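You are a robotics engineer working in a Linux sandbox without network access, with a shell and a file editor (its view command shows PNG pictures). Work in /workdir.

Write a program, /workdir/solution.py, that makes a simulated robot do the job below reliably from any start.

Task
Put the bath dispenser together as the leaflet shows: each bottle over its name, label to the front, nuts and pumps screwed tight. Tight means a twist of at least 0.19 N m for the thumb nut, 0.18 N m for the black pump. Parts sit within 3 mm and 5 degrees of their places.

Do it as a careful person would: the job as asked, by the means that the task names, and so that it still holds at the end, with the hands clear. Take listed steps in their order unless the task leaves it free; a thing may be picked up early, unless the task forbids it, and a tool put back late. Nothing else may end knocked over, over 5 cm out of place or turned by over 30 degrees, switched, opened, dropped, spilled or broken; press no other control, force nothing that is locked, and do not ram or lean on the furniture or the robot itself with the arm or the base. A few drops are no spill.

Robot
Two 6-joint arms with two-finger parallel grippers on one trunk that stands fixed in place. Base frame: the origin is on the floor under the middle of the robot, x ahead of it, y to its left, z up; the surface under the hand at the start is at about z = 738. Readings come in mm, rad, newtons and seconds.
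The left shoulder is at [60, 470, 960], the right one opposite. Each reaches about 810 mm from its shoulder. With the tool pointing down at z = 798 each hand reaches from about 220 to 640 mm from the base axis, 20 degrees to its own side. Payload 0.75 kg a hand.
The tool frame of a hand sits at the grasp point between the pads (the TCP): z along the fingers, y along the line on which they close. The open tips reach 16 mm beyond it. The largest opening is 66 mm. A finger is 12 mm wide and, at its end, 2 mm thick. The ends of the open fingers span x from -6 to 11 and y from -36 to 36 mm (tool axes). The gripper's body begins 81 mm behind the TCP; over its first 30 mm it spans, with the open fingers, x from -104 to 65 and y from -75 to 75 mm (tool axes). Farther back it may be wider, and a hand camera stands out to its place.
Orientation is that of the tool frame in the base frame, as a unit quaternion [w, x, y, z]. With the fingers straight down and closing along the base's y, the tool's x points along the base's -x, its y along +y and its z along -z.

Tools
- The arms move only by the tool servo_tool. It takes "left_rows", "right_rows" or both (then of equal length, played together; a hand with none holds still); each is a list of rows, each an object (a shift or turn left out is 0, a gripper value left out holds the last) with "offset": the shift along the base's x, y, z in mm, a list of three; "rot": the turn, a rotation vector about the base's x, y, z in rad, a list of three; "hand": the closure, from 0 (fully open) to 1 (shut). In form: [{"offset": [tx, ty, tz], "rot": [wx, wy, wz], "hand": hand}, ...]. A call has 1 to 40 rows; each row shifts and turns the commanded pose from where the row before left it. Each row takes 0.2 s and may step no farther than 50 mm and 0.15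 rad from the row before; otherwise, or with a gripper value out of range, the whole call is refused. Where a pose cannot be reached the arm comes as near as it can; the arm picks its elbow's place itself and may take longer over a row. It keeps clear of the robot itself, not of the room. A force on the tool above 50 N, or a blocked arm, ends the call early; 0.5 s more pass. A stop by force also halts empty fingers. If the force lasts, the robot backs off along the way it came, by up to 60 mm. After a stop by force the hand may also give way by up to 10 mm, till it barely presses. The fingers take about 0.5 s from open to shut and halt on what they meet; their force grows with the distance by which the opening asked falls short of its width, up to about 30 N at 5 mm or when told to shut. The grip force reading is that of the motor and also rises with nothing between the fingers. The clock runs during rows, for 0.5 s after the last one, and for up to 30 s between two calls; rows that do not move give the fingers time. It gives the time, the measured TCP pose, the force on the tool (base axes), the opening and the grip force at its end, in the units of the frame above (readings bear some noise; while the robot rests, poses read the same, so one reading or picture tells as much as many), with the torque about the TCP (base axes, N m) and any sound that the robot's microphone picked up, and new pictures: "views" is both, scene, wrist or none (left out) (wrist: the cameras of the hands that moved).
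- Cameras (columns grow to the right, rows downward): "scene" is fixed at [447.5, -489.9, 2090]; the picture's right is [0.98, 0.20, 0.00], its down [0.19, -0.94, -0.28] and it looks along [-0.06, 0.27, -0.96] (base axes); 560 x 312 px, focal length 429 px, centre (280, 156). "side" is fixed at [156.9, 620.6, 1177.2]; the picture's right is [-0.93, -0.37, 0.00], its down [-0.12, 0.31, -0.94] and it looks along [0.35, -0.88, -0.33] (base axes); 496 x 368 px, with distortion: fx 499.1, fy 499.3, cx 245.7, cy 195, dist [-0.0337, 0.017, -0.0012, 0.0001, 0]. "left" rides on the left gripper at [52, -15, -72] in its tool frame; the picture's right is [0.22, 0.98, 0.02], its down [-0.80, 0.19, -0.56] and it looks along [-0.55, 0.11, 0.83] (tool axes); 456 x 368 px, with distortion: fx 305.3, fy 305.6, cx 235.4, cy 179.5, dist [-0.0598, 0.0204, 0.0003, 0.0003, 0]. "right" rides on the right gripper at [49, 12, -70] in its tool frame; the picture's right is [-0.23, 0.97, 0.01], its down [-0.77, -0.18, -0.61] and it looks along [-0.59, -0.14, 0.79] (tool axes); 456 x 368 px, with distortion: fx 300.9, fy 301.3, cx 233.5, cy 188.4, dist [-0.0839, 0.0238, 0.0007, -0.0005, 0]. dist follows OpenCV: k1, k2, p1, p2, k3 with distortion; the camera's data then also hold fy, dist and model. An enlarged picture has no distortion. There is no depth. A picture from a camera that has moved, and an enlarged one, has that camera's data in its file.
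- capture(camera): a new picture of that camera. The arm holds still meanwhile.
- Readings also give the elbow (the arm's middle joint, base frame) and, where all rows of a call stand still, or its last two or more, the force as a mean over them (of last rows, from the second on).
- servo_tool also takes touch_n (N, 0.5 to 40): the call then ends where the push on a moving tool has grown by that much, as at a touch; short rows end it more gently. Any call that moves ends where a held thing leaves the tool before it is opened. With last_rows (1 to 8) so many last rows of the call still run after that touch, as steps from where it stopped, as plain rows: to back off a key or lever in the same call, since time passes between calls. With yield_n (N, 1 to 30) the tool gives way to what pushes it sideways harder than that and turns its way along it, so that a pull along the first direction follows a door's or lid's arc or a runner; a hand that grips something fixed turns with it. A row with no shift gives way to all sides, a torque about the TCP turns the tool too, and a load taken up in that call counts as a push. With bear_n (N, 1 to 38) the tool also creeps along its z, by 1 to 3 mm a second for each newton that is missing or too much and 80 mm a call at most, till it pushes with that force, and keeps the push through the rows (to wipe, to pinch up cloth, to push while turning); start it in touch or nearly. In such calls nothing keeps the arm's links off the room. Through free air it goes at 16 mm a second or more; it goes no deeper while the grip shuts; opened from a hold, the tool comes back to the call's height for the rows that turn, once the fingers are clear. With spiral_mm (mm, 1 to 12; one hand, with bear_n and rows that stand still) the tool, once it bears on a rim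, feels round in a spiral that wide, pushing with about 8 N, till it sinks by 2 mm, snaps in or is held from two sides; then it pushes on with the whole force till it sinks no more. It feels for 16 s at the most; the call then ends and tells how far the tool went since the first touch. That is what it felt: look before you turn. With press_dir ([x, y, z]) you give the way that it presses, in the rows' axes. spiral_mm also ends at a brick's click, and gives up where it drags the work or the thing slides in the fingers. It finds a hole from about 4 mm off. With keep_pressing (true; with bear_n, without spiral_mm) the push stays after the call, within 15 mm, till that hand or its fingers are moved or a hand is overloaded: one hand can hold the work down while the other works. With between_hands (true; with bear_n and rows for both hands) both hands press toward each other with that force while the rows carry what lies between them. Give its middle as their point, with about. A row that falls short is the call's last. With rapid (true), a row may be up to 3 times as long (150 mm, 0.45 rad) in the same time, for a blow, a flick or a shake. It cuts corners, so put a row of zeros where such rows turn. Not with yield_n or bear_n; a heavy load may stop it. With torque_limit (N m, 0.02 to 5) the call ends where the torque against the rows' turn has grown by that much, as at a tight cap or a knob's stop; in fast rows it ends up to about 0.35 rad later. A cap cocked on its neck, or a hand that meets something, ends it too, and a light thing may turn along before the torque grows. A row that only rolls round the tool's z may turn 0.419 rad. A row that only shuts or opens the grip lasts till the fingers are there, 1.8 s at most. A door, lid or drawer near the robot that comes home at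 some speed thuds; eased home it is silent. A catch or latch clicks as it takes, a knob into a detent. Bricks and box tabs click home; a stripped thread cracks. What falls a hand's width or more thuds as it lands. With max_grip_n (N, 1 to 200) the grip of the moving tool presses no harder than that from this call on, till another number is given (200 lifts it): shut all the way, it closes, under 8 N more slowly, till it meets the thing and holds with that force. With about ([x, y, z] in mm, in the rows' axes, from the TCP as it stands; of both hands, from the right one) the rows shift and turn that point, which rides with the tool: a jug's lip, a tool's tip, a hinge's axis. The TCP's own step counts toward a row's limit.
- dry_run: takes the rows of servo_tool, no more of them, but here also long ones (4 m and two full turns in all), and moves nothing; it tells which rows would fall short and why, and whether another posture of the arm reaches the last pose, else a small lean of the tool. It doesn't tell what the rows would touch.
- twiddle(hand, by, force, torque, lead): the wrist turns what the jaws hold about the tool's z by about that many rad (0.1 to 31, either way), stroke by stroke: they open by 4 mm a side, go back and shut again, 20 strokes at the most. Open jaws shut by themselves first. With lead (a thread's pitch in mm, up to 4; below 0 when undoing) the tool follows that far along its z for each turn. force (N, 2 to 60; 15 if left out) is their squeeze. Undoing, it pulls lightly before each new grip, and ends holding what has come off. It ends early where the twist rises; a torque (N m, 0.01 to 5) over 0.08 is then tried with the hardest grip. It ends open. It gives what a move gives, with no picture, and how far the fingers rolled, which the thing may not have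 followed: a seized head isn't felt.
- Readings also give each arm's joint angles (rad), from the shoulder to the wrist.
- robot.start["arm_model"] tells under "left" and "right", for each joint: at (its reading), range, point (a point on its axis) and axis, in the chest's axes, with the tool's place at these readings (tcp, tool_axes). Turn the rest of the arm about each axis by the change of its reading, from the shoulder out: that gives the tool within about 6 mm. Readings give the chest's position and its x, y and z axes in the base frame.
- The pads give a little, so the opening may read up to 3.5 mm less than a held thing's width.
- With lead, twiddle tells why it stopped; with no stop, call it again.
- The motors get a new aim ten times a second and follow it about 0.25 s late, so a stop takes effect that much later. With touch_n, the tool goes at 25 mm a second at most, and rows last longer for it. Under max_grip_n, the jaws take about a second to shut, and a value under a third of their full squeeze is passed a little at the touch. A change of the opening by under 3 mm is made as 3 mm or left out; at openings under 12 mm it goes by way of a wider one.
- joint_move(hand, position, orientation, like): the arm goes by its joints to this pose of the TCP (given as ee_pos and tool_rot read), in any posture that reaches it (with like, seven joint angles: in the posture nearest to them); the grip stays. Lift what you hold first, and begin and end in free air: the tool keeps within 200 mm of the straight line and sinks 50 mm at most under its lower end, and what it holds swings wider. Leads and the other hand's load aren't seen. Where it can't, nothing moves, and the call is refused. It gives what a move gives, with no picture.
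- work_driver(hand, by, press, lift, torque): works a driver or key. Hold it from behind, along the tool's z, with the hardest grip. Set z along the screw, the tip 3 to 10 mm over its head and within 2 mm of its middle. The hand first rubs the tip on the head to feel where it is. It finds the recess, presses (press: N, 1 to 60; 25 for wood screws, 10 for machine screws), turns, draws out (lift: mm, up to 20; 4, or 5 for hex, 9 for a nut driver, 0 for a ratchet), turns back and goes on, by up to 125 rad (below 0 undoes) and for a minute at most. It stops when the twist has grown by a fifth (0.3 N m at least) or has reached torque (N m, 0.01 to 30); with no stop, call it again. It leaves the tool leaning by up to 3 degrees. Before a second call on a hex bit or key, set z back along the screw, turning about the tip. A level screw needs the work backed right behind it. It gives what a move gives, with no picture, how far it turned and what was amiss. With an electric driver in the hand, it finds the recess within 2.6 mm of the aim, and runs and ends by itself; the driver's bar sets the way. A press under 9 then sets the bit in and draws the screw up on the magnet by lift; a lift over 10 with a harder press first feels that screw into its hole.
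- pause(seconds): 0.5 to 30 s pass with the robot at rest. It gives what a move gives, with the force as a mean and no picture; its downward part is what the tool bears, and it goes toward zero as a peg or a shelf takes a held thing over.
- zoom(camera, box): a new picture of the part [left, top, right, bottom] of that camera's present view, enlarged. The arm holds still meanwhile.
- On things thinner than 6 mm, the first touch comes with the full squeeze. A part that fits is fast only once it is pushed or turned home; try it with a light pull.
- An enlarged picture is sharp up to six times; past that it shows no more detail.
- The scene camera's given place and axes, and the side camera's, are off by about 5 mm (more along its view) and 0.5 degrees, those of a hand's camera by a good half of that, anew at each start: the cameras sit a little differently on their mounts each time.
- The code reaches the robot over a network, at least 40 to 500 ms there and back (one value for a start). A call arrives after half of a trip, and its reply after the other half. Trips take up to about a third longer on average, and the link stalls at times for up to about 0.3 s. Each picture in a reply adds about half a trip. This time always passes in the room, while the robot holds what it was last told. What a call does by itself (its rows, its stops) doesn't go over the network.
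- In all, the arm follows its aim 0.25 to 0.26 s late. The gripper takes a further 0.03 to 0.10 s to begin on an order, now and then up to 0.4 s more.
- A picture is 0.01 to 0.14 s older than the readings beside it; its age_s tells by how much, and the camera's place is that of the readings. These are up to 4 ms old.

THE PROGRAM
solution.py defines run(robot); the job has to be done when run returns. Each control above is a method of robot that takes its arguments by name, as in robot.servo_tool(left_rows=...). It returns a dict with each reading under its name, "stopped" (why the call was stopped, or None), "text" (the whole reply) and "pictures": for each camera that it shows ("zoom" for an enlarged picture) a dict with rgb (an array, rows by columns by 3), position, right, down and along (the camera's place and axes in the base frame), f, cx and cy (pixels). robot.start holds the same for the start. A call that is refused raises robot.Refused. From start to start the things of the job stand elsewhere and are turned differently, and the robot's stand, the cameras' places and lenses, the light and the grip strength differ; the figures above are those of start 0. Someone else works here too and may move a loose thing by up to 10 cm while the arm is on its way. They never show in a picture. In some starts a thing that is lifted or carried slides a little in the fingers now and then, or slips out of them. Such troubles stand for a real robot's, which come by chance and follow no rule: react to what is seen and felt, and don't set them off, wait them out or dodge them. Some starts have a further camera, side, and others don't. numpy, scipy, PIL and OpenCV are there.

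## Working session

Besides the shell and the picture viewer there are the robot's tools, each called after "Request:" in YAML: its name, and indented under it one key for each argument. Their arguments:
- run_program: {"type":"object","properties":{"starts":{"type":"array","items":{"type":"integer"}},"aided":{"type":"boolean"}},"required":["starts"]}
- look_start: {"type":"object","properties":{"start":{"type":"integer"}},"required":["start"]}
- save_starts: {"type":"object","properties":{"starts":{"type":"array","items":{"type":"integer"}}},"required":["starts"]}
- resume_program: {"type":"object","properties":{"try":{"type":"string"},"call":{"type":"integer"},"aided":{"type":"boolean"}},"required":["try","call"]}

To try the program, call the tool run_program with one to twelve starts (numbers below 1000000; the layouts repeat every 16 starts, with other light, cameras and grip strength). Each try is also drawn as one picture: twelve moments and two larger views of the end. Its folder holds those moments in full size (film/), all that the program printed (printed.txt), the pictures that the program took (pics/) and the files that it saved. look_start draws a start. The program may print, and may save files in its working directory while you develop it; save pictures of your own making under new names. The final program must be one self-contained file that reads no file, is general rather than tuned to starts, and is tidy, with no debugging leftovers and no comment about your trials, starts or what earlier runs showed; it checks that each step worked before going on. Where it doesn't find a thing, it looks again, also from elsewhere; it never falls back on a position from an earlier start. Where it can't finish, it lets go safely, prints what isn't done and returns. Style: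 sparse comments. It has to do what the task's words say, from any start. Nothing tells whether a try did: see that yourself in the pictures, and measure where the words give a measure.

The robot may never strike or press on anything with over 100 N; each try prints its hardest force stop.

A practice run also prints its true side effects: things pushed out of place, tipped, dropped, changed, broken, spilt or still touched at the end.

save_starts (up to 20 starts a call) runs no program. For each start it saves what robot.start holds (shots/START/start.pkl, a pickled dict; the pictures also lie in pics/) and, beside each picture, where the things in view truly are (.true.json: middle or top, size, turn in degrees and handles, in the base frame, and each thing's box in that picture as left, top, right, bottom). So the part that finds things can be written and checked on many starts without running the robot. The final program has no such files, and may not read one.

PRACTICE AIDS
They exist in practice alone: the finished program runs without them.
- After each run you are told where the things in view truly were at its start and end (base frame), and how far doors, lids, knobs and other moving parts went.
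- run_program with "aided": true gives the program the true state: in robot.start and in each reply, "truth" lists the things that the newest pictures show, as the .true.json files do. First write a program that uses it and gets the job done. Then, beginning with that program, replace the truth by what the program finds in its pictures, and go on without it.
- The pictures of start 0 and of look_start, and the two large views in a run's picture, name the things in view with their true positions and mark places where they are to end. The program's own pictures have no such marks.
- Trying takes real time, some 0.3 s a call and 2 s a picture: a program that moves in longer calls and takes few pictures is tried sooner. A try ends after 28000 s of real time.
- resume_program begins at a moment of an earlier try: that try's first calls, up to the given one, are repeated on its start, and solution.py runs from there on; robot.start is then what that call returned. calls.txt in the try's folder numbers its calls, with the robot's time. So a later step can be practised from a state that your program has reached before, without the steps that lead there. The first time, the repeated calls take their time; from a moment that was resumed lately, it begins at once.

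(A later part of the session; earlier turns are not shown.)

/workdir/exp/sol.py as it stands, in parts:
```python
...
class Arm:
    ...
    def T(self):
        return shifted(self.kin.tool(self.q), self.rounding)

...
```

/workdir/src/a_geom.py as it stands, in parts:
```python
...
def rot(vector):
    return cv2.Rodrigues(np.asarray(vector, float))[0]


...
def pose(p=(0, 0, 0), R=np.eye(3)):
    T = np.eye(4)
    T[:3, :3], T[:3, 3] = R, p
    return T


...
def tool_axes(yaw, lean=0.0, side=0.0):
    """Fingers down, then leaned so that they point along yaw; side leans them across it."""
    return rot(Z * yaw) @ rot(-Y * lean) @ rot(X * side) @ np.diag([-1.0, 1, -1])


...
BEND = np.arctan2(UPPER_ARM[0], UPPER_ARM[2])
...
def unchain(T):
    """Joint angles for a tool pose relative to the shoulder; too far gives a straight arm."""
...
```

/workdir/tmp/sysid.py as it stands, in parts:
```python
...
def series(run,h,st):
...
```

```bash
cd /workdir && cat src/g_plan.py src/h_cell.py exp/devrun.py exp/dev.py exp/off.py build.py
```

```text
# ---------------------------------------------------------------- planning

LIFT = dict(bottle=38, plate=40, nut=20, pump=102)
BACK_OFF = 45


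class Grasp:
    """A tool pose in a thing's frame, with the lowest corner of the fingertips at the given spot."""

    def __init__(self, thing, spot, yaw, lean, width, side=0.0, cost=0.0):
        R = tool_axes(yaw, lean, side)
        middle = thing.point(spot) + Z * (3 * np.cos(lean) + 5.5 * abs(np.sin(lean)))
        self.T = inv(thing.T) @ pose(middle - R @ (PAD_X, 0, TIP - 3), R)
        self.width, self.lean = width * thing.scale, lean
        self.opening = min(OPEN, self.width + 16)
        self.cost = cost + 2 * lean ** 2 + 0.5 * max(-lean, 0) + 4 * abs(side)

    def spares(self, thing):
        """Whether the fingers pass a pump's spout."""
        if thing.kind != 'pump':
            return True
        pads = apply(self.T, fingers(self.width - 2, np.linspace(0, 1, 12)).reshape(-1, 3))
        swept = np.concatenate([pads + (backed_off(self.T, by) - self.T)[:3, 3] for by in (0, 12, 24, 36)])
        return Thing('spout', pose(), thing.scale).distance(swept).min() > 1.5


def screw_grasp(thing, yaw, lean):
    return Grasp(thing, (0, 0, 5 - 4 * abs(lean)), yaw, lean, 25 if thing.kind == 'nut' else 32)


def grasps(thing):
    leans, facing = np.radians(np.arange(-40, 51, 5)), yaw_of(thing.T)
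    around = facing + np.radians(np.arange(0, 360, 15))
    found = []
    if thing.kind == 'bottle':
        found += [Grasp(thing, (0, 0, 82), yaw, lean, 50) for yaw in around[::6] for lean in leans]
        found += [Grasp(thing, (0, 0, 112), yaw, lean, 23, cost=0.4) for yaw in around for lean in leans]
    elif thing.kind == 'plate':
        found += [Grasp(thing, (0, 0, -2.5 + 8 * abs(side)), yaw, lean, 44, side)
                  for yaw in around[::12] for lean in leans for side in np.linspace(-0.25, 0.25, 11)]
    else:
        found += [screw_grasp(thing, yaw, lean) for yaw in around for lean in leans]
    return sorted(found, key=lambda grasp: grasp.cost)


def backed_off(T, by=BACK_OFF):
    way = Z - T[:3, 2]
    return shifted(T, way * by / way[2])


class Planner:
    """Keeps the arms clear of the things on the table."""

    def __init__(self):
        self.things, self.table, self.arms = [], Calibration.ROUGH_TABLE, {}

    def besides(self, *things):
        return [t for t in self.things if t not in things]

    def room(self, body, things):
        """Least distance of some balls from the table and from the things."""
        least = (body[:, 2] - body[:, 3]).min() - self.table
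        for thing in things:
            near = norm(body[:, :3] - thing.place) < (260 if thing.kind != 'nut' else 90)
            if near.any():
                least = min(least, (thing.distance(body[near, :3]) - body[near, 3]).min())
        return least

    def free(self, arm, T, opening, things):
        q = arm.solve(T, 0.06)
        if q is None:
            return False
        body = arm.body(q, opening)
        body[:, 3] += 6 * (body[:, 3] > 0)
        return self.room(body, things) > 2

    def serves(self, arm, grasp, thing, at):
        """Whether the arm can take the thing from this pose, or leave it there, with this grasp."""
        T, others = at @ grasp.T, self.besides(thing)
        lifted, backed = shifted(T, Z * LIFT[thing.kind] * thing.scale), backed_off(T)
        return (all(arm.solve(p, 0.06) is not None for p in (lifted, T, backed)) and grasp.spares(thing)
                and all(self.free(arm, between(T, backed, s), grasp.opening, others + [thing.at(at)])
                        for s in (0, 0.4, 1))
                and self.free(arm, lifted, grasp.width + 6, others + [thing.at(lifted @ inv(grasp.T))]))

    def ways(self, thing, poses, options):
        for grasp in options:
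            for arm in self.arms.values():
                if all(self.serves(arm, grasp, thing, at) for at in poses):
                    yield arm, grasp

    def resting_spots(self, thing):
        """Free places on the table that both arms reach."""
        spots = np.array([[x, y, self.table] for x in range(290, 421, 15) for y in range(-150, 151, 15)])
        room = np.min([t.distance(spots + 8 * Z) for t in self.besides(thing)], 0)
        far = np.max([norm((spots - arm.kin.shoulder)[:, :2]) for arm in self.arms.values()], 0)
        order = np.argsort(np.maximum(far, 560) - 2 * np.minimum(room, 90) + 0.1 * np.abs(spots[:, 0] - 340))
        return [pose(spots[i], rot(Z * yaw)) for i in order[room[order] > 50][:9:3]
                for yaw in np.radians(np.arange(0, 360, 30))]

    def legs(self, thing, goal, last_options=None):
        """The arm, grasp and destination of the next leg of a thing's way to its goal."""
        options = grasps(thing)
        last_options = last_options or grasps(thing.at(goal))
        plans = [(grasp.cost, arm, grasp, goal)
                 for arm, grasp in itertools.islice(self.ways(thing, (goal, thing.T), last_options), 1)]
        if not plans or plans[0][0] > 0.4:
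            firsts = list(itertools.islice(self.ways(thing, (thing.T,), options), 12))
            lasts = list(itertools.islice(self.ways(thing, (goal,), last_options), 12))
            for spot in self.resting_spots(thing) if thing.kind in ('bottle', 'nut') else []:
                first, last = [next((way for way in ways if self.serves(*way, thing, spot)), None)
                               for ways in (firsts, lasts)]
                if first and last:
                    turn = abs(wrap(yaw_of(goal) - yaw_of(spot)))
                    plans.append((0.4 + 0.3 * first[1].cost + last[1].cost + 0.01 * turn, *first, spot))
        if not plans:
            raise Failed(f'the {thing.kind} is out of reach')
        return min(plans, key=lambda plan: plan[0])[1:]

    def sweeps(self, thing):
        """The arm, lean and falling run of tool yaws that suit best to screw a thing down."""
        others, best = self.besides(thing), (0, None)
        for lean, arm in itertools.product(np.radians([0, 8, 15, 20, 25, 30, 35, 40]), self.arms.values()):
            run = []
            for yaw in heading(thing.place - arm.kin.shoulder) + np.radians(np.arange(165, -166, -5)):
                grasp = screw_grasp(thing, yaw, lean)
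                T = thing.T @ grasp.T
                fits = (norm(arm.wrist(T)) < REACH - 7 and arm.solve(backed_off(T)) is not None
                        and self.free(arm, T, grasp.opening, others))
                run = run + [yaw] if fits else []
                worth = min(len(run), 44) * (1 - lean) + 0.01 * len(run)
                if len(run) > 8 and worth > best[0]:
                    best = worth, (arm, lean, run)
        if best[1] is None:
            raise Failed(f'the {thing.kind} cannot be turned')
        return best[1]

    def crossing(self, arm, a, b):
        """Joint angles from a to b that swing round the shoulder and keep a load upright where they can."""
        plain = np.linspace(a, b, int(np.abs((b - a) * (2, 2, 1.5, 1, 1, 0.6)).max() / 0.07) + 2)
        if arm.held is None:
            return list(plain)
        A, B = arm.kin.tool(a), arm.kin.tool(b)
        u, v = A[:3, 3] - arm.kin.shoulder, B[:3, 3] - arm.kin.shoulder
        rough, reach = (b - a) @ (1, 0, 0, 0, 0, -1), max(norm(arm.wrist(A)), norm(arm.wrist(B)), 570)
        turn, path = rough + wrap(yaw_of(B @ inv(A)) - rough), []
        for s in np.linspace(0, 1, len(plain)):
            T = between(A, turned(B, -Z * turn, B[:3, 3]), s)
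            out = level(heading(u) + s * (heading(v) - heading(u))) * ((1 - s) * norm(u[:2]) + s * norm(v[:2]))
            T[:2, 3] = (arm.kin.shoulder + out)[:2]
            path.append(arm.solve(arm.pulled_in(turned(T, Z * turn * s, T[:3, 3]), reach), -0.05))
        if any(q is None for q in path) or np.abs(np.diff(path, axis=0)).max() > 0.4:
            return list(plain)
        return path

    def route(self, arm, goal):
        """Joint angles up, across and down to a pose, no higher than need be."""
        others = self.besides(arm.held)

        def room(q):
            body = arm.body(q, arm.width)
            if arm.held:
                load = arm.held.at(arm.kin.tool(q) @ arm.grip).surface()
                body = np.r_[body, np.c_[load, np.zeros(len(load))]]
            return self.room(body, others)

        start, best = arm.kin.tool(arm.q), (0, None)
        slack = min(room(arm.q), room(arm.kin.joints(goal)), 4) - 3
        for height in np.r_[np.arange(min(start[2, 3], goal[2, 3]), self.table + 380, 25), self.table + 380]:
            a, b = [arm.pulled_in(shifted(T, Z * rise), max(norm(arm.wrist(T)) - 0.3 * rise, 570))
                    for T in (start, goal) for rise in [max(height - T[2, 3], 0)]]
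            up, down = arm.line(start, a), arm.line(b, goal)
            across = self.crossing(arm, up[-1], arm.kin.joints(b))
            if all(within_limits(q, -0.05) and room(q) > slack for q in up + down):
                least = min(map(room, across))
                if least > best[0]:
                    best = least, up + across + down
                if least > 22:
                    break
        if best[1] is None:
            raise Failed('no free way for the arm')
        return best[1]
# ---------------------------------------------------------------- looking and handling

# bearing and radius of the wrist, height, lean, side lean and turn of the tool
SURVEY = [(0.0, 330, 1000, 0, 0, 0.9), (0.1, 520, 960, 0, 0, 2.0), (0.6, 560, 955, -0.3, 0, 2.6),
          (1.0, 420, 990, 0, 0.35, 1.3), (1.05, 540, 955, 0.4, 0, 0.7), (0.7, 330, 955, 0.5, 0, 0),
          (0.75, 520, 1010, 0, -0.35, 0), (1.1, 520, 955, 0.3, 0, -0.5), (0.9, 560, 955, 0, 0, -1.4),
          (0.5, 540, 965, -0.3, 0, -2.6), (0.35, 440, 955, 0, 0.35, -1.7), (0.2, 330, 960, 0.35, -0.3, -0.7)]
STANDING = np.array([8, 8, 0.15, 0.0005, 0.0005, 0.15, 0])
IN_HAND = np.array([1.5, 0.3, 1.0, 0.01, 0.05, 0.005, 0])


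class Cell(Planner):
    def __init__(self, robot):
        super().__init__()
        self.robot, self.scene = robot, View(robot.start['pictures']['scene'])
        self.arms = {name: Arm(self, name) for name in ('left', 'right')}

    def park(self, arm):
        rest = np.array([-1.2 * arm.side, -0.1, 1.6, 0, 1.5, 0])
        if np.abs(arm.q - rest).max() > 0.15:
            arm.follow(self.route(arm, arm.kin.tool(rest)), 1.5)

    def travel(self, arm, T):
        for other in self.arms.values():
            if other is not arm:
                self.park(other)
        if arm.follow(self.route(arm, T), 0.7 if arm.held else 1.0)['stopped']:
            raise Failed('the arm was stopped on its way')

    def from_above(self, points, margin=25):
        view = View(self.robot.zoom(camera='scene', box=self.scene.box_around(points, margin).tolist())['pictures']['zoom'])
        view.T = self.scene.T
        for arm in self.arms.values():
            body = arm.body(arm.q, arm.width)
            view.cover_balls(np.r_[body, np.linspace(body[-1] + (0, 0, 0, 25), np.r_[arm.kin.shoulder, 55], 8)])
        return view

    def overview(self):
        for arm in self.arms.values():
            self.park(arm)
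        size = np.array(self.scene.valid.shape[::-1])
        tile = size / min(6, self.scene.depth(np.array([500, -50, self.table])) / self.scene.f)
        area = np.stack(np.meshgrid(np.arange(215, 800, 15), np.arange(-600, 540, 15), self.table + np.array([0, 160])), -1)
        uv = self.scene.pixels(area.reshape(-1, 3))[self.scene.shows(area)]
        tiles = []
        for index in np.unique((uv - uv.min(0)) // (tile - 3), axis=0):
            corner = np.clip(uv.min(0) + index * (tile - 3), 0, size - tile)
            box = np.r_[corner, np.minimum(corner + tile, size)]
            tiles.append(View(self.robot.zoom(camera='scene', box=box.tolist())['pictures']['zoom']))
        view = stitched(tiles)
        view.T = self.scene.T
        return view

    def calibrate(self):
        """Looks at the table from many postures; returns the overview and the hands' pictures."""
        overview, views = self.overview(), []
        calibration = Calibration(overview, self.arms)
        for arm in self.arms.values():
            matched = 0
            for bearing, radius, z, lean, side, turn in SURVEY:
                R = tool_axes((bearing - turn) * arm.side, lean, side * arm.side)
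                spot = arm.kin.shoulder + level(bearing * arm.side) * radius + R[:, 2] * HAND
                arm.follow(self.crossing(arm, arm.q, arm.kin.joints(pose(np.r_[spot[:2], z], R))), 1.4)
                arm.send([{}])
                views.append(arm.picture())
                matched += calibration.add(views[-1])
            self.park(arm)
            if matched < 6:
                raise Failed(f'the {arm.name} arm could not be calibrated')
        calibration.solve()
        overview.T = self.scene.T = calibration.scene
        self.table = calibration.table
        for view in views:
            view.T = self.arms[view.name].kin.camera(view.q, view.given)
        return overview, views
class Rec:
    def __init__(s,robot): s.r=robot; s.start=robot.start; s.log=[]; s.tag=''; s.Refused=robot.Refused; s.t=0
    def __getattr__(s,name):
        def f(**k):
            r=getattr(s.r,name)(**k); s.t=r.get('t',s.t); s.last=r
            s.log.append(dict(n=len(s.log)+1,name=name,tag=s.tag,args=k,r={a:b for a,b in r.items() if a!='pictures'},pics={a:{c:d for c,d in b.items() if c!='rgb'} for a,b in r.get('pictures',{}).items()}))
            if name!='zoom':
                extra=[l for l in r['text'].splitlines() if not l.startswith(('t:','left_','right_','chest','stops so far','stopped in','left joints','right joints'))]
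                if extra or r['stopped']: trace('  !!',r['stopped'],'|',' / '.join(extra)[:300])
            return r
        return f
REC=None
def trace(*a):
    TRACE.append('%d %.0f '%(len(REC.log),REC.t)+' '.join(str(np.round(x,2)) if isinstance(x,(float,np.ndarray)) else str(x) for x in a))
def from_truth(tr,k):
    out=[]
    for t in tr:
        kind=t['name'].split()[-1]
        if kind not in SHAPES: continue
        a=np.radians(t['yaw']); T=pose(np.r_[t['centre'][:2],t['foot_top_z'][0]],rot(Z*a))
        if kind=='pump': T=T@pose([0,7.8*k,TUBE*k],rot(-Z*PI/2))
        o=Thing(kind,T,k); o.name=t['name']; out.append(o)
    return out
def spy(p,size=60,word=None,cam=None):
    P=REC.start['pictures']; cam=cam or ('side' if 'side' in P else 'scene')
    r=REC.zoom(camera=cam,box=View(P[cam]).box_around(np.array([p]),size).tolist())
    n=sum(bool(e['pics']) for e in REC.log)
    trace('  spy pic#%d'%n,[(t['name'][-8:],t['centre'],t['yaw'],t['tilt'],t['foot_top_z']) for t in r.get('truth',[]) if word and word in t['name'] and norm((t['centre']-p)[:2])<40])
def run(robot):
    global REC
    REC=robot=Rec(robot); t0=time.time()
    try: main(robot)
    except Exception: trace(traceback.format_exc()); print(traceback.format_exc()[-300:])
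    finally:
        pickle.dump(robot.log,open('log.pkl','wb')); open('trace.txt','w').write('\n'.join(TRACE)+'\n'); print('real',round(time.time()-t0))
def rel(a,b):
    d=inv(a)@b; return np.r_[d[:3,3],np.degrees(rotvec(d))].round(1)
FITS=[]; _vi=View.__init__
def _vi2(s,data,arm=None): _vi(s,data,arm); s.n=len(REC.log) if REC else 0
View.__init__=_vi2
_fit=fit
def fit(thing,views,others,spread,pivot=None,**k):
    T=thing.T; r=_fit(thing,views,others,spread,pivot,**k)
    if len(views)<5: FITS.append(dict(n=len(REC.log),kind=thing.kind,T0=T,T=thing.T,k=thing.scale,others=[(o.kind,o.T) for o in others],spread=spread,pivot=pivot,kw=k,r=r,views=[dict(n=v.n,T=v.T,name=v.name,valid=np.packbits(v.valid)) for v in views]))
    return (round(r[0],2),r[1])
_run=run
def run(robot):
    try: _run(robot)
    finally: pickle.dump(FITS,open('fits.pkl','wb'))
import pickle, time, sys, os, traceback
np.set_printoptions(precision=2,suppress=True,linewidth=200)
TRACE=[]
def trace(*a):
    TRACE.append(' '.join(str(np.round(x,2)) if isinstance(x,(float,np.ndarray)) else str(x) for x in a))
import sys; sys.path[:0]=['/workdir/exp','/workdir/tmp']
from sol import *
from tr import truth
def from_truth(tr):
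    out=[]; k=[t for t in tr if 'stand' in t['name']][0]['size'][0]/280
    for t in tr:
        kind=t['name'].split()[-1]
        if kind not in SHAPES: continue
        a=np.radians(t['yaw']); T=pose(np.r_[t['centre'][:2],t['foot_top_z'][0]],rot(Z*a))
        if kind=='pump': T=T@pose([0,7.8*k,TUBE*k],rot(-Z*PI/2))
        o=Thing(kind,T,k); o.name=t['name']; out.append(o)
    return out
class FR: pass
def world(i):
    P=Planner(); P.robot=FR(); P.robot.start=pickle.load(open(f'/workdir/shots/{i}/start.pkl','rb'))
    P.arms={h:Arm(P,h) for h in('left','right')}; P.things=from_truth(truth(i)); P.table=[t for t in P.things if t.kind=='stand'][0].place[2]
    return P
"""usage: build.py [dev files...]; with none, the final program is built."""
import sys,glob,re
final=len(sys.argv)==1
parts=[open(f).read() for f in sorted(glob.glob('/workdir/src/*.py'))]
s='\n\n'.join(p.rstrip('\n')+'\n' for p in parts)
if final:
    s=''.join(l for l in s.splitlines(True) if not l.rstrip().endswith('#D'))
else:
    s+='\n\n'+open('/workdir/exp/dev.py').read()
    open('/workdir/exp/sol.py','w').write(s)
    for f in sys.argv[1:]:
        if f!='-': s+='\n\n'+open(f).read()
open('/workdir/solution.py','w').write(s)
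compile(s,'solution.py','exec')
```

Request:
run_program:
  starts: [0,12,5,13,3,6,10,9]
  aided: true

```text
start 0: the program ran to its end; ended at 154 s after 117 calls; force stops 0; side effects: disp conditioner is still touched; picture: runs/015_start0/film.png
truly, at the start (base frame, mm): shampoo bottle middle [562.0, 59.0, 803.0], turned -111.0 degrees; conditioner bottle middle [339.0, -11.0, 803.0], turned -92.0 degrees; body wash bottle middle [427.0, 109.0, 803.0], turned -106.0 degrees; locking plate middle [595.0, -132.0, 752.0], turned -105.0 degrees; thumb nut middle [319.0, -216.0, 746.0], turned -80.0 degrees; thumb nut middle [576.0, -348.0, 746.0], turned -93.0 degrees; black pump middle [368.0, -433.0, 818.0], turned 4.0 degrees; black pump middle [441.0, -428.0, 818.0], turned 4.0 degrees; black pump middle [514.0, -423.0, 818.0], turned 4.0 degrees; pump block middle [441.0, -420.0, 789.0], turned -86.0 degrees; slate dispenser stand middle [468.0, -154.0, 805.0], turned -96.0 degrees; plate rest middle [590.0, -133.0, 744.0], turned -92.0 degrees
truly, at the end (base frame, mm): shampoo bottle middle [562.0, 59.0, 803.0], turned -111.0 degrees; conditioner bottle middle [470.0, -153.0, 850.0], turned -95.0 degrees; body wash bottle middle [427.0, 109.0, 803.0], turned -106.0 degrees; locking plate middle [595.0, -132.0, 752.0], turned -105.0 degrees; thumb nut middle [319.0, -216.0, 746.0], turned -80.0 degrees; thumb nut middle [576.0, -348.0, 746.0], turned -93.0 degrees; black pump middle [368.0, -433.0, 818.0], turned 4.0 degrees; black pump middle [441.0, -428.0, 818.0], turned 4.0 degrees; black pump middle [514.0, -423.0, 818.0], turned 4.0 degrees; slate dispenser stand middle [468.0, -154.0, 805.0], turned -96.0 degrees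; plate rest middle [590.0, -133.0, 744.0], turned -92.0 degrees; pump block middle [441.0, -420.0, 789.0], turned -86.0 degrees; leaflet middle [778.0, -132.0, 872.0], turned -92.0 degrees
     ~~~^^^^^^^^^^^^^^^^^^^^^^^^^^
  File "solution.py", line 1116, in put
    if t.place[2]-goal()[2,3]>e-2.5: spy(apply(arm.T,pts()[0]),40,t.kind); raise Failed('blocked')
                                                                           ^^^^^^^^^^^^^^^^^^^^^^^
<run_path>.Failed: blocked

real 114

start 12: the program ran to its end; ended at 153 s after 112 calls; force stops 0; side effects: disp conditioner is still touched; picture: runs/015_start12/film.png
truly, at the start (base frame, mm): shampoo bottle middle [476.0, 268.0, 807.0], turned -128.0 degrees; conditioner bottle middle [445.0, 23.0, 807.0], turned 33.0 degrees; body wash bottle middle [565.0, -6.0, 807.0], turned -34.0 degrees; locking plate middle [602.0, -196.0, 760.0], turned 77.0 degrees; thumb nut middle [312.0, -196.0, 753.0], turned -88.0 degrees; thumb nut middle [436.0, -380.0, 753.0], turned -99.0 degrees; black pump middle [391.0, -486.0, 822.0], turned 17.0 degrees; black pump middle [458.0, -466.0, 822.0], turned 15.0 degrees; black pump middle [525.0, -445.0, 822.0], turned 17.0 degrees; pump block middle [456.0, -459.0, 794.0], turned -73.0 degrees; slate dispenser stand middle [441.0, -167.0, 809.0], turned -91.0 degrees; plate rest middle [598.0, -195.0, 752.0], turned -100.0 degrees
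truly, at the end (base frame, mm): shampoo bottle middle [476.0, 268.0, 807.0], turned -128.0 degrees; conditioner bottle middle [442.0, -166.0, 850.0], turned -91.0 degrees; body wash bottle middle [565.0, -6.0, 807.0], turned -34.0 degrees; locking plate middle [602.0, -196.0, 760.0], turned 77.0 degrees; thumb nut middle [312.0, -196.0, 753.0], turned -88.0 degrees; thumb nut middle [436.0, -380.0, 753.0], turned -99.0 degrees; black pump middle [391.0, -486.0, 822.0], turned 17.0 degrees; black pump middle [458.0, -466.0, 822.0], turned 15.0 degrees; black pump middle [525.0, -445.0, 822.0], turned 17.0 degrees; slate dispenser stand middle [441.0, -167.0, 809.0], turned -91.0 degrees; plate rest middle [598.0, -195.0, 752.0], turned -100.0 degrees; pump block middle [456.0, -459.0, 794.0], turned -73.0 degrees; leaflet middle [800.0, -69.0, 883.0], turned -88.0 degrees
     ~~~^^^^^^^^^^^^^^^^^^^^^^^^^^
  File "solution.py", line 1116, in put
    if t.place[2]-goal()[2,3]>e-2.5: spy(apply(arm.T,pts()[0]),40,t.kind); raise Failed('blocked')
                                                                           ^^^^^^^^^^^^^^^^^^^^^^^
<run_path>.Failed: blocked

real 116

start 5: the program ran to its end; ended at 208 s after 142 calls; force stops 0; side effects: disp conditioner is still touched; picture: runs/015_start5/film.png
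truly, at the start (base frame, mm): shampoo bottle middle [597.0, 70.0, 809.0], turned -138.0 degrees; conditioner bottle middle [535.0, 178.0, 809.0], turned -102.0 degrees; body wash bottle middle [368.0, 116.0, 809.0], turned 87.0 degrees; locking plate middle [596.0, -119.0, 759.0], turned -88.0 degrees; thumb nut middle [370.0, -250.0, 753.0], turned -95.0 degrees; thumb nut middle [453.0, -302.0, 753.0], turned -137.0 degrees; black pump middle [338.0, -382.0, 823.0], turned -17.0 degrees; black pump middle [404.0, -407.0, 823.0], turned -21.0 degrees; black pump middle [471.0, -433.0, 823.0], turned -21.0 degrees; pump block middle [407.0, -400.0, 795.0], turned -111.0 degrees; slate dispenser stand middle [468.0, -108.0, 810.0], turned -82.0 degrees; plate rest middle [594.0, -117.0, 751.0], turned -99.0 degrees
truly, at the end (base frame, mm): shampoo bottle middle [597.0, 70.0, 809.0], turned -138.0 degrees; conditioner bottle middle [470.0, -106.0, 854.0], turned -81.0 degrees; body wash bottle middle [368.0, 116.0, 809.0], turned 87.0 degrees; locking plate middle [596.0, -119.0, 759.0], turned -88.0 degrees; thumb nut middle [370.0, -250.0, 753.0], turned -95.0 degrees; thumb nut middle [453.0, -302.0, 753.0], turned -137.0 degrees; black pump middle [338.0, -382.0, 823.0], turned -17.0 degrees; black pump middle [404.0, -407.0, 823.0], turned -21.0 degrees; black pump middle [471.0, -433.0, 823.0], turned -21.0 degrees; slate dispenser stand middle [468.0, -108.0, 810.0], turned -82.0 degrees; plate rest middle [594.0, -117.0, 751.0], turned -99.0 degrees; pump block middle [407.0, -400.0, 795.0], turned -111.0 degrees; leaflet middle [815.0, -60.0, 877.0], turned -78.0 degrees
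     ~~~^^^^^^^^^^^^^^^^^^^^^^^^^^
  File "solution.py", line 1116, in put
    if t.place[2]-goal()[2,3]>e-2.5: spy(apply(arm.T,pts()[0]),40,t.kind); raise Failed('blocked')
                                                                           ^^^^^^^^^^^^^^^^^^^^^^^
<run_path>.Failed: blocked

real 152

start 13: the program ran to its end; ended at 216 s after 150 calls; force stops 0; side effects: disp conditioner is still touched; picture: runs/015_start13/film.png
truly, at the start (base frame, mm): shampoo bottle middle [612.0, 149.0, 814.0], turned -108.0 degrees; conditioner bottle middle [503.0, 152.0, 814.0], turned -118.0 degrees; body wash bottle middle [358.0, 211.0, 814.0], turned -51.0 degrees; locking plate middle [587.0, -117.0, 760.0], turned 60.0 degrees; thumb nut middle [379.0, -166.0, 754.0], turned -179.0 degrees; thumb nut middle [467.0, -240.0, 754.0], turned -58.0 degrees; black pump middle [432.0, -358.0, 830.0], turned -17.0 degrees; black pump middle [506.0, -380.0, 830.0], turned -17.0 degrees; black pump middle [579.0, -402.0, 830.0], turned -17.0 degrees; pump block middle [508.0, -372.0, 800.0], turned -107.0 degrees; slate dispenser stand middle [461.0, -50.0, 816.0], turned -89.0 degrees; plate rest middle [582.0, -116.0, 752.0], turned -92.0 degrees
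truly, at the end (base frame, mm): shampoo bottle middle [612.0, 149.0, 814.0], turned -108.0 degrees; conditioner bottle middle [461.0, -49.0, 861.0], turned -88.0 degrees; body wash bottle middle [358.0, 211.0, 814.0], turned -51.0 degrees; locking plate middle [587.0, -117.0, 760.0], turned 60.0 degrees; thumb nut middle [379.0, -166.0, 754.0], turned -179.0 degrees; thumb nut middle [467.0, -240.0, 754.0], turned -58.0 degrees; black pump middle [432.0, -358.0, 830.0], turned -17.0 degrees; black pump middle [506.0, -380.0, 830.0], turned -17.0 degrees; black pump middle [579.0, -402.0, 830.0], turned -17.0 degrees; slate dispenser stand middle [461.0, -50.0, 816.0], turned -89.0 degrees; plate rest middle [582.0, -116.0, 752.0], turned -92.0 degrees; pump block middle [508.0, -372.0, 800.0], turned -107.0 degrees; leaflet middle [845.0, -62.0, 874.0], turned -102.0 degrees
     ~~~^^^^^^^^^^^^^^^^^^^^^^^^^^
  File "solution.py", line 1116, in put
    if t.place[2]-goal()[2,3]>e-2.5: spy(apply(arm.T,pts()[0]),40,t.kind); raise Failed('blocked')
                                                                           ^^^^^^^^^^^^^^^^^^^^^^^
<run_path>.Failed: blocked

real 156

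start 3: the program ran to its end; ended at 216 s after 145 calls; force stops 0; side effects: disp conditioner is still touched; picture: runs/015_start3/film.png
truly, at the start (base frame, mm): shampoo bottle middle [352.0, 33.0, 814.0], turned -113.0 degrees; conditioner bottle middle [530.0, 339.0, 814.0], turned -124.0 degrees; body wash bottle middle [542.0, 212.0, 814.0], turned 120.0 degrees; locking plate middle [602.0, -56.0, 764.0], turned -107.0 degrees; thumb nut middle [340.0, -161.0, 757.0], turned -79.0 degrees; thumb nut middle [369.0, -211.0, 757.0], turned -56.0 degrees; black pump middle [394.0, -385.0, 829.0], turned 4.0 degrees; black pump middle [467.0, -380.0, 829.0], turned 4.0 degrees; black pump middle [540.0, -375.0, 829.0], turned 4.0 degrees; pump block middle [467.0, -373.0, 801.0], turned -86.0 degrees; slate dispenser stand middle [481.0, -64.0, 816.0], turned -106.0 degrees
truly, at the end (base frame, mm): shampoo bottle middle [352.0, 33.0, 814.0], turned -113.0 degrees; conditioner bottle middle [482.0, -63.0, 859.0], turned -110.0 degrees; body wash bottle middle [542.0, 212.0, 814.0], turned 120.0 degrees; locking plate middle [602.0, -56.0, 764.0], turned -107.0 degrees; thumb nut middle [340.0, -161.0, 757.0], turned -79.0 degrees; thumb nut middle [369.0, -211.0, 757.0], turned -56.0 degrees; black pump middle [394.0, -385.0, 829.0], turned 4.0 degrees; black pump middle [467.0, -380.0, 829.0], turned 4.0 degrees; black pump middle [540.0, -375.0, 829.0], turned 4.0 degrees; slate dispenser stand middle [481.0, -64.0, 816.0], turned -106.0 degrees; plate rest middle [597.0, -60.0, 756.0], turned -116.0 degrees; pump block middle [467.0, -373.0, 801.0], turned -86.0 degrees; leaflet middle [842.0, -15.0, 880.0], turned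 -87.0 degrees
     ~~~^^^^^^^^^^^^^^^^^^^^^^^^^^
  File "solution.py", line 1116, in put
    if t.place[2]-goal()[2,3]>e-2.5: spy(apply(arm.T,pts()[0]),40,t.kind); raise Failed('blocked')
                                                                           ^^^^^^^^^^^^^^^^^^^^^^^
<run_path>.Failed: blocked

real 160

start 6: the program ran to its end; ended at 203 s after 138 calls; force stops 0; side effects: disp conditioner is still touched; picture: runs/015_start6/film.png
truly, at the start (base frame, mm): shampoo bottle middle [426.0, 269.0, 806.0], turned -83.0 degrees; conditioner bottle middle [662.0, 243.0, 806.0], turned 100.0 degrees; body wash bottle middle [524.0, 323.0, 806.0], turned 25.0 degrees; locking plate middle [644.0, -56.0, 756.0], turned 100.0 degrees; thumb nut middle [371.0, -192.0, 750.0], turned -79.0 degrees; thumb nut middle [493.0, -177.0, 750.0], turned -132.0 degrees; black pump middle [463.0, -271.0, 821.0], turned -9.0 degrees; black pump middle [534.0, -282.0, 821.0], turned -9.0 degrees; black pump middle [604.0, -293.0, 821.0], turned -9.0 degrees; slate dispenser stand middle [486.0, 12.0, 807.0], turned -71.0 degrees; pump block middle [535.0, -274.0, 793.0], turned -99.0 degrees; plate rest middle [642.0, -53.0, 748.0], turned -93.0 degrees
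truly, at the end (base frame, mm): shampoo bottle middle [426.0, 269.0, 806.0], turned -83.0 degrees; conditioner bottle middle [484.0, 14.0, 844.0], turned -67.0 degrees; body wash bottle middle [524.0, 323.0, 806.0], turned 25.0 degrees; locking plate middle [644.0, -56.0, 756.0], turned 100.0 degrees; thumb nut middle [371.0, -192.0, 750.0], turned -79.0 degrees; thumb nut middle [493.0, -177.0, 750.0], turned -132.0 degrees; black pump middle [463.0, -271.0, 821.0], turned -9.0 degrees; black pump middle [534.0, -282.0, 821.0], turned -9.0 degrees; black pump middle [604.0, -293.0, 821.0], turned -9.0 degrees; slate dispenser stand middle [486.0, 12.0, 807.0], turned -71.0 degrees; plate rest middle [642.0, -53.0, 748.0], turned -93.0 degrees; pump block middle [535.0, -274.0, 793.0], turned -99.0 degrees; leaflet middle [815.0, -22.0, 874.0], turned -99.0 degrees
     ~~~^^^^^^^^^^^^^^^^^^^^^^^^^^
  File "solution.py", line 1116, in put
    if t.place[2]-goal()[2,3]>e-2.5: spy(apply(arm.T,pts()[0]),40,t.kind); raise Failed('blocked')
                                                                           ^^^^^^^^^^^^^^^^^^^^^^^
<run_path>.Failed: blocked

real 152

start 10: the program ran to its end; ended at 208 s after 146 calls; force stops 0; side effects: disp conditioner is still touched; picture: runs/015_start10/film.png
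truly, at the start (base frame, mm): shampoo bottle middle [460.0, 174.0, 803.0], turned -77.0 degrees; conditioner bottle middle [568.0, 252.0, 803.0], turned -51.0 degrees; body wash bottle middle [353.0, 199.0, 803.0], turned -23.0 degrees; locking plate middle [616.0, 42.0, 748.0], turned -92.0 degrees; thumb nut middle [401.0, -204.0, 741.0], turned -92.0 degrees; thumb nut middle [642.0, -172.0, 741.0], turned -111.0 degrees; black pump middle [424.0, -391.0, 819.0], turned 26.0 degrees; black pump middle [496.0, -357.0, 819.0], turned 26.0 degrees; black pump middle [567.0, -322.0, 819.0], turned 26.0 degrees; pump block middle [492.0, -349.0, 788.0], turned -64.0 degrees; slate dispenser stand middle [482.0, -32.0, 804.0], turned -86.0 degrees; plate rest middle [613.0, 40.0, 739.0], turned -73.0 degrees
truly, at the end (base frame, mm): shampoo bottle middle [460.0, 174.0, 803.0], turned -77.0 degrees; conditioner bottle middle [483.0, -29.0, 852.0], turned -86.0 degrees; body wash bottle middle [353.0, 199.0, 803.0], turned -23.0 degrees; locking plate middle [616.0, 42.0, 748.0], turned -92.0 degrees; thumb nut middle [401.0, -204.0, 741.0], turned -92.0 degrees; thumb nut middle [642.0, -172.0, 741.0], turned -111.0 degrees; black pump middle [424.0, -391.0, 819.0], turned 26.0 degrees; black pump middle [496.0, -357.0, 819.0], turned 26.0 degrees; black pump middle [567.0, -322.0, 819.0], turned 26.0 degrees; slate dispenser stand middle [482.0, -32.0, 804.0], turned -86.0 degrees; plate rest middle [613.0, 40.0, 739.0], turned -73.0 degrees; pump block middle [492.0, -349.0, 788.0], turned -64.0 degrees; leaflet middle [863.0, -97.0, 862.0], turned -100.0 degrees
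     ~~~^^^^^^^^^^^^^^^^^^^^^^^^^^
  File "solution.py", line 1116, in put
    if t.place[2]-goal()[2,3]>e-2.5: spy(apply(arm.T,pts()[0]),40,t.kind); raise Failed('blocked')
                                                                           ^^^^^^^^^^^^^^^^^^^^^^^
<run_path>.Failed: blocked

real 154

start 9: the program ran to its end; ended at 191 s after 125 calls; force stops 1, the hardest at 50 N; side effects: disp conditioner is still touched; picture: runs/015_start9/film.png
truly, at the start (base frame, mm): shampoo bottle middle [529.0, 194.0, 816.0], turned -110.0 degrees; conditioner bottle middle [385.0, 102.0, 816.0], turned -97.0 degrees; body wash bottle middle [612.0, 126.0, 816.0], turned 160.0 degrees; locking plate middle [630.0, -190.0, 760.0], turned -110.0 degrees; thumb nut middle [332.0, -159.0, 754.0], turned -44.0 degrees; thumb nut middle [452.0, -325.0, 754.0], turned -113.0 degrees; black pump middle [429.0, -490.0, 833.0], turned 28.0 degrees; black pump middle [502.0, -458.0, 833.0], turned 24.0 degrees; black pump middle [575.0, -426.0, 833.0], turned 24.0 degrees; slate dispenser stand middle [498.0, -134.0, 818.0], turned -95.0 degrees; plate rest middle [630.0, -194.0, 751.0], turned -92.0 degrees
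truly, at the end (base frame, mm): shampoo bottle middle [529.0, 194.0, 816.0], turned -110.0 degrees; conditioner bottle middle [328.0, 5.0, 833.0], turned -91.0 degrees; body wash bottle middle [612.0, 126.0, 816.0], turned 160.0 degrees; locking plate middle [630.0, -190.0, 760.0], turned -110.0 degrees; thumb nut middle [332.0, -159.0, 754.0], turned -44.0 degrees; thumb nut middle [452.0, -325.0, 754.0], turned -113.0 degrees; black pump middle [429.0, -490.0, 833.0], turned 28.0 degrees; black pump middle [502.0, -458.0, 833.0], turned 24.0 degrees; black pump middle [575.0, -426.0, 833.0], turned 24.0 degrees; slate dispenser stand middle [498.0, -134.0, 818.0], turned -95.0 degrees; plate rest middle [630.0, -194.0, 751.0], turned -92.0 degrees
~~^^^^^^^^^^^^^^^^^^^^^^^^^^
  File "solution.py", line 1112, in put
    if i==0: C.travel(arm,at(e+16)); stand(C,arm,S)
             ~~~~~~~~^^^^^^^^^^^^^^
  File "solution.py", line 973, in travel
    raise Failed('the arm was stopped on its way')
<run_path>.Failed: the arm was stopped on its way

real 133
```

```bash
cd /workdir && for s in 0 3; do echo == $s; grep -v init runs/015_start$s/trace.txt | cut -c1-200 | grep -v '^ \|Traceback' | tail -48; done; echo == 9;  grep -v init runs/015_start9/trace.txt | cut -c1-300 | grep -v '^ \|Traceback' | tail -8
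```

```text
== 0
84 114 stand (0.78, 7599) 0.98 0.98
88 125 look bottle right 0.0 48.87 (0.82, 300) [-0.6  0.1  0.1  0.   0.  -0.6]
90 128 settle 1.9 0.8 -2.3
91 129 settle 1.0 0.6 2.3
92 130 settle 0.6 0.6 -0.2
93 132 lower -1.2 owed 0.0 [ -8.3 -13.7   0.4]
94 133 gripped 47.1 [-0.7 -1.   1.2  0.6 -0.6 -0.2]
95 135 lifted 47.1 [ 1.5  4.4 -9.3]
97 135 inhand (0.86, 248) [ 0.3  0.4  0.1  0.5  0.8 -0. ] tilt 0.67
100 139 stand (0.76, 432) [ 0.3 -0.  -0.   0.  -0.  -0. ]
102 139 inhand (0.85, 232) [-0.2  0.3 -0.6  0.2  0.3 -0. ] tilt 0.9
102 139 settle 3.8 0.7 6.5
103 141 settle 0.9 0.6 -2.6
104 142 settle 1.0 0.3 -0.9
105 143 settle 1.4 0.3 -5.6
106 144 settle 0.6 0.1 -1.6
107 145 settle 1.4 0.2 1.6
108 146 settle 0.8 0.3 -1.4
109 147 settle 1.8 0.4 -2.3
110 148 settle 1.0 0.2 4.1
111 149 settle 0.5 0.4 2.7
112 150 settle 0.9 0.2 -0.3
113 151 settle 0.6 0.2 2.0
114 152 aligned False [-2.5  2.1 33.2  0.7  0.9  0.1]
115 152   spy pic#41 [('r bottle', [470.0, -153.0, 851.0], -95.0, 1, [785.0, 917.0])]
116 154 lower 16.8 owed 7.0 [-2.5 -2.5  0.4]
116 154 entered 16.75 [-2.1  2.5 32.2  0.8  0.8  0.2]
117 154   spy pic#42 [('r bottle', [470.0, -153.0, 850.0], -95.0, 1, [784.0, 915.0])]
<run_path>.Failed: blocked

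== 3
84 124 stand (0.58, 8687) 0.97 0.97
88 134 look bottle left 0.0 48.4 (0.76, 265) [-0.2  0.1  0.1 -0.  -0.   2.1]
90 137 settle 1.7 0.8 1.0
91 138 settle 1.3 0.5 2.8
92 140 settle 0.4 0.6 -1.7
93 141 lower 1.2 owed 1.2 [-1.5  0.7  3.3]
94 142 lower 0.6 owed 1.8 [-0.7 -0.1  2.7]
95 143 lower -1.9 owed 0.0 [-6.3  1.7  3.1]
96 145 gripped 46.7 [ 0.9  0.8  2.  -1.   0.3  0. ]
97 147 lifted 46.7 [  0.8  -1.1 -11.5]
99 147 inhand (0.69, 213) [-0.   1.5 -0.   1.2  0.2 -0.1] tilt 1.01
100 156 settle 4.3 2.0 12.0
101 157 settle 0.8 1.0 -0.0
102 158 lower 2.0 owed 0.0 [-9.4 19.1 -1.9]
103 160 lower 2.1 owed 2.1 [  7.2 -12.9   4.6]
104 161 lower 2.0 owed 4.1 [ 10.2 -20.    8. ]
105 162 lower 2.1 owed 6.2 [-10.1  22.7   1.9]
107 164 opened [-1.8  0.  -0.  -0.4  1.   0. ]
111 168 placed (0.62, 321) [-1.5 -0.1  1.5 -0.  -0.  -1.2]
112 168   spy pic#39 [('r bottle', [291.0, -59.0, 814.0], -121.0, 0, [749.0, 879.0])]
117 184 look bottle right 0.09 48.4 (0.59, 329) [ 0.1 -0.4  0.  -0.  -0.   3.6]
119 187 settle 1.2 0.4 1.3
120 189 settle 0.3 0.3 -2.3
121 190 lower -0.8 owed 0.0 [-4.  -8.6  0.7]
122 191 gripped 47.5 [ 0.9 -0.3  1.  -0.2  0.4  0. ]
123 193 lifted 47.5 [  1.2   1.8 -10.6]
125 193 inhand (0.61, 258) [-1.3 -0.1 -1.5 -0.2  0.2 -0.1] tilt 1.04
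128 198 stand (0.7, 675) [-0.2 -0.1  0.   0.   0.   0. ]
130 198 inhand (0.56, 295) [-0.6  0.7 -0.4  0.4 -0.1 -0.1] tilt 0.47
130 198 settle 5.0 1.2 2.8
131 202 settle 2.6 0.4 -1.1
132 203 settle 1.2 0.2 1.4
133 204 settle 1.9 0.5 -2.0
134 205 settle 1.3 0.3 1.4
135 206 settle 0.8 0.1 -1.1
136 207 settle 0.7 0.2 -0.9
137 209 settle 0.7 0.3 1.8
138 210 settle 1.2 0.1 0.1
139 211 settle 2.4 0.5 4.2
140 212 settle 1.0 0.1 -2.8
141 213 settle 1.5 0.3 -3.3
142 214 aligned False [-3.1  2.  31.1  0.8  0.9 -0.1]
143 214   spy pic#48 [('r bottle', [483.0, -63.0, 860.0], -110.0, 2, [794.0, 925.0])]
144 216 lower 15.8 owed 7.9 [3.7 4.5 0.8]
144 216 entered 15.82 [-2.9  1.4 31.1  0.7  0.8  0. ]
145 216   spy pic#49 [('r bottle', [482.0, -63.0, 859.0], -110.0, 1, [794.0, 925.0])]
<run_path>.Failed: blocked

== 9
119 184 settle 0.6 0.5 -1.6
120 185 lower -1.6 owed 0.0 [-10.  -17.4  -1.2]
121 187 gripped 51.2 [-0.8  0.6  1.6 -0.2 -0.6 -0.1]
122 189 lifted 51.2 [  4.    7.  -16.1]
124 189 inhand (0.78, 208) [ 0.2  0.1 -1.9  0.   0.7  0. ] tilt 1.91
125 191   !! stopped in row 3 (right hand): the force on the tool passed its limit at 50 N (the readings are from after the stop); the commanded pose is now the measured one | 
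<run_path>.Failed: the arm was stopped on its way
```

```bash
cd /workdir && cat tmp/sysid.py exp/load.py
```

```text
import sys; sys.path[:0]=['/workdir/exp']
from off import *
from scipy.optimize import least_squares
def series(run,h,st):
    L=pickle.load(open(f'/workdir/runs/{run}/log.pkl','rb')); s=1 if h=='right' else -1; sh=np.array([60,-470.*s,960]); r0=pickle.load(open(f'/workdir/shots/{st}/start.pkl','rb'))
    p=np.array(r0[h+'_ee_pos'])-sh; R=np.eye(3); out=[]
    for e in L:
        if e['r'].get('stopped'): break
        rows=e['args'].get(h+'_rows')
        if not rows: continue
        P=[pose(p,R)]
        for r in rows: p=p+r.get('offset',0*Z); R=rot(r.get('rot',0*Z))@R; P.append(pose(p,R))
        out.append((e['n'],P,np.array(e['r'][h+'_joint angles'])[[0,1,3,4,5,6]]*[s,1,1,s,1,s],e['r'][h+'_grip_width'],e['r']))
    return out
if __name__=='__main__':
    S=series('013_start0','right',0); S=[s for s in S if s[0]<365]
    cmd=lambda T,x: unchain(pose(T[:3,3]+x[:3],T[:3,:3]@tool_axes(0)@rot(x[3:6])))
    Q=np.array([s[2] for s in S]); G=np.c_[np.ones(len(Q)),np.sin(Q[:,1]+BEND),np.sin(Q[:,1]+Q[:,2]),np.sin(Q[:,1]+Q[:,2]+Q[:,4])]
    def res(x):
        lag=np.array([cmd(s[1][-1],x) for s in S])-Q
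        m=np.c_[0*G[:,0],G[:,1]*x[6]+G[:,2]*x[7],G[:,2]*x[8],0*G[:,0],G[:,3]*x[9],0*G[:,0]]
        return lag*1000-m
    o=least_squares(lambda x:(res(x)/[1,10,5,3,4,3]).ravel(),np.zeros(10),loss='soft_l1',x_scale=[1,1,1,.001,.001,.001,1,1,1,1]); print(o.x*[1,1,1,1e3,1e3,1e3,1,1,1,1])
    lag=res(o.x)[1:]; dq=np.diff(Q,axis=0)*1000; dc=np.diff([cmd(s[1][-1],o.x) for s in S],axis=0)*1000
    for j in range(6):
        print(j,end=' ')
        for lo,hi in((1.5,6),(6,15),(15,50),(50,1e4)):
            m=(abs(dq[:,j])>lo)&(abs(dq[:,j])<=hi); v=lag[m,j]*np.sign(dq[m,j]); print('| %3d %5.1f %4.1f'%(m.sum(),np.median(v),1.48*np.median(abs(v-np.median(v)))),end=' ')
        print()
    for i,s in enumerate(S[1:]):
        if 135<s[0]<147 or 307<s[0]<319: print(s[0],len(s[1])-1,dc[i].round().astype(int),dq[i].round().astype(int),lag[i].round().astype(int))
import pickle,glob,cv2,json,os,numpy as np
def load(d):
    d='/workdir/runs/'+d
    L=pickle.load(open(d+'/log.pkl','rb'))
    ns=sorted({int(os.path.basename(f).split('_')[0]) for f in glob.glob(d+'/pics/*.png')}-{0}); k=0
    for e in L:
        if e['pics']:
            for c,p in e['pics'].items():
                p['file']=f'{d}/pics/{ns[k]:03d}_{c}.png'
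                p['rgb']=cv2.imread(p['file'])[:,:,::-1].copy()
            k+=1
    return L
```

```bash
cd /workdir && cat > tmp/sys2.py <<'E'
import sys; sys.path[:0]=['/workdir/tmp']
from sysid import *
run,h,st,lo,hi=sys.argv[1],sys.argv[2],int(sys.argv[3]),int(sys.argv[4]),int(sys.argv[5])
S=series(run,h,st)
cmd=lambda T,x: unchain(pose(T[:3,3]+x[:3],T[:3,:3]@tool_axes(0)@rot(x[3:6])))
Q=np.array([s[2] for s in S]); G=np.c_[np.ones(len(Q)),np.sin(Q[:,1]+BEND),np.sin(Q[:,1]+Q[:,2]),np.sin(Q[:,1]+Q[:,2]+Q[:,4])]
def res(x):
    lag=np.array([cmd(s[1][-1],x) for s in S])-Q
    m=np.c_[0*G[:,0],G[:,1]*x[6]+G[:,2]*x[7],G[:,2]*x[8],0*G[:,0],G[:,3]*x[9],0*G[:,0]]
    return lag*1000-m
o=least_squares(lambda x:(res(x)/[1,10,5,3,4,3]).ravel(),np.zeros(10),loss='soft_l1',x_scale=[1,1,1,.001,.001,.001,1,1,1,1]); print(o.x*[1,1,1,1e3,1e3,1e3,1,1,1,1])
lag=res(o.x)[1:]; dq=np.diff(Q,axis=0)*1000; dc=np.diff([cmd(s[1][-1],o.x) for s in S],axis=0)*1000
for i,s in enumerate(S[1:]):
    if lo<=s[0]<=hi: print(s[0],len(s[1])-1,dc[i].round().astype(int),dq[i].round().astype(int),lag[i].round().astype(int))
E
python3 tmp/sys2.py 015_start0 right 0 89 117; python3 tmp/sys2.py 015_start3 right 3 126 145
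```

```text
[  0.65  -0.16   5.84  -4.82  -1.35  -0.18   3.58 -24.11  -4.2  -15.18]
89 1 [0 0 0 0 0 0] [0 0 0 0 0 0] [-2 15 -1 -1  3  2]
90 6 [ -6  49  41  -8 -88   6] [ -4  55  32  -9 -79   9] [-3  8  8  1 -7 -1]
91 2 [  1 -12  -5   8 -10  -8] [  0   2   0   2 -14  -2] [-2 -6  3  7 -3 -7]
92 2 [ 0  0  0  3  9 -3] [ 0  0  0  5  7 -4] [-2 -5  3  4 -1 -6]
93 3 [ 0 24  0 -2 -2  2] [ 0 12  2  2  2 -1] [-2  7  1  0 -5 -3]
94 1 [0 0 0 0 0 0] [ 0  0  0  0 -2 -2] [-2  7  1  0 -3 -1]
95 6 [ -2 -67 -54  -2  94   3] [ -2 -29 -46   0  89  -2] [ -2 -30  -6  -2   1   4]
98 14 [-363  -80  117   -5  -15 -299] [-366 -117  107   -7   -8 -295] [ 1  7  3  0 -6  0]
103 3 [  3  29  -4  -5 -19  -1] [  2  35  -2  -5 -16   0] [ 2  2  1 -1 -9 -1]
104 2 [ -1 -39  26   7 -22  -3] [  0 -13  24   5 -28  -3] [  1 -25   3   1  -2  -2]
105 2 [ 0 -5 -5 -6  8  6] [ 0 -1  0  0 10  0] [  1 -29  -2  -5  -5   4]
106 2 [  0  12   1  -2 -11   2] [ 0  0 -1 -5 -5  3] [  1 -17   0  -2 -10   3]
107 2 [ 0  0  0  6  2 -5] [ 0  0  0  2 -7  0] [  1 -17   0   3  -1  -2]
108 2 [ 0  0  0 -2  9 -1] [ 0  0  3  0  2 -5] [  1 -17  -3   1   6   1]
109 2 [  0 -17  -1   0   4   8] [ 0 -7 -2  0 12 11] [  1 -27  -3   1  -2  -2]
110 2 [  0  12   1   0 -13 -11] [  0   0   0   0 -14  -6] [  1 -15  -2   1  -1  -7]
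111 2 [ 0  0  0  0  9 -1] [ 0  0  0  0  4 -7] [  1 -16  -2   1   4  -1]
112 2 [ 0  0  0  0  2 10] [0 0 0 0 5 7] [  1 -16  -2   1   1   2]
113 2 [ 0  0  0  0 -9 -5] [ 0  0  0  1 -4  0] [  1 -15  -2   0  -4  -3]
114 2 [ 0  0  0 -4  2  2] [ 0  0  0 -1  0 -3] [  1 -16  -2  -3  -2   2]
116 3 [ 0 26  2  2 -1  0] [ 1  1  0 -2 -1  0] [ 0 10  0  1 -1  2]
[ -0.61   0.4    5.35  -1.18  -1.1   -1.46 -10.04 -19.62  -4.4  -16.68]
126 18 [-306  441 -829   46  404 -493] [-305  417 -838   49  417 -494] [ -1  12  -3   1 -12  -1]
131 5 [  1 -37  76 -13 -71  -2] [  0   2  59 -14 -75  -5] [  0 -27  13   1  -9   2]
132 2 [  0 -11  -7   7  16   8] [  0 -16   6   7   5   7] [  0 -22   1   1   2   4]
133 2 [ 0 11  1 -8  1 -7] [ 0  0  3 -9  4  0] [  0 -11  -1   3   0  -3]
134 2 [ 0  0  0 10 -8 -3] [ 0  0 -2  9 -7 -7] [  0 -10   1   3  -1   1]
135 2 [ 0  0  0 -8  7  8] [ 0  0 -1 -2  8  5] [  0 -11   2  -3  -3   4]
136 2 [ 0  0  0 -1 -7 -5] [ 0  0  0 -2  0  0] [  0 -11   2  -2 -10  -1]
137 2 [ 0  0  0  2 -3 -1] [ 0  0  0 -1 -6  0] [  0 -10   2   1  -7  -2]
138 2 [ 0  0  0  4  6 -1] [ 0  0  0  5  5 -2] [  0 -11   2   0  -6  -1]
139 2 [ 0  0  0 -8 -6  5] [  0   0   3  -7 -16   2] [  0 -10  -1  -1   5   2]
140 2 [ 0  0  0  7 14 -5] [ 0  0  2  5 14 -2] [  0 -11  -3   1   4  -1]
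141 2 [ 0  0  0 -5 -8  5] [ 0  0 -4 -3  5  2] [  0 -10   1  -1  -9   2]
142 2 [ 0  0  0  5 -7 -5] [  0   0   2   0 -14   0] [  0 -10  -1   4  -1  -3]
144 3 [ 0 24  3 -2  1  2] [ 0  0  0  1  2 -2] [ 0 14  2  1 -3  1]
```

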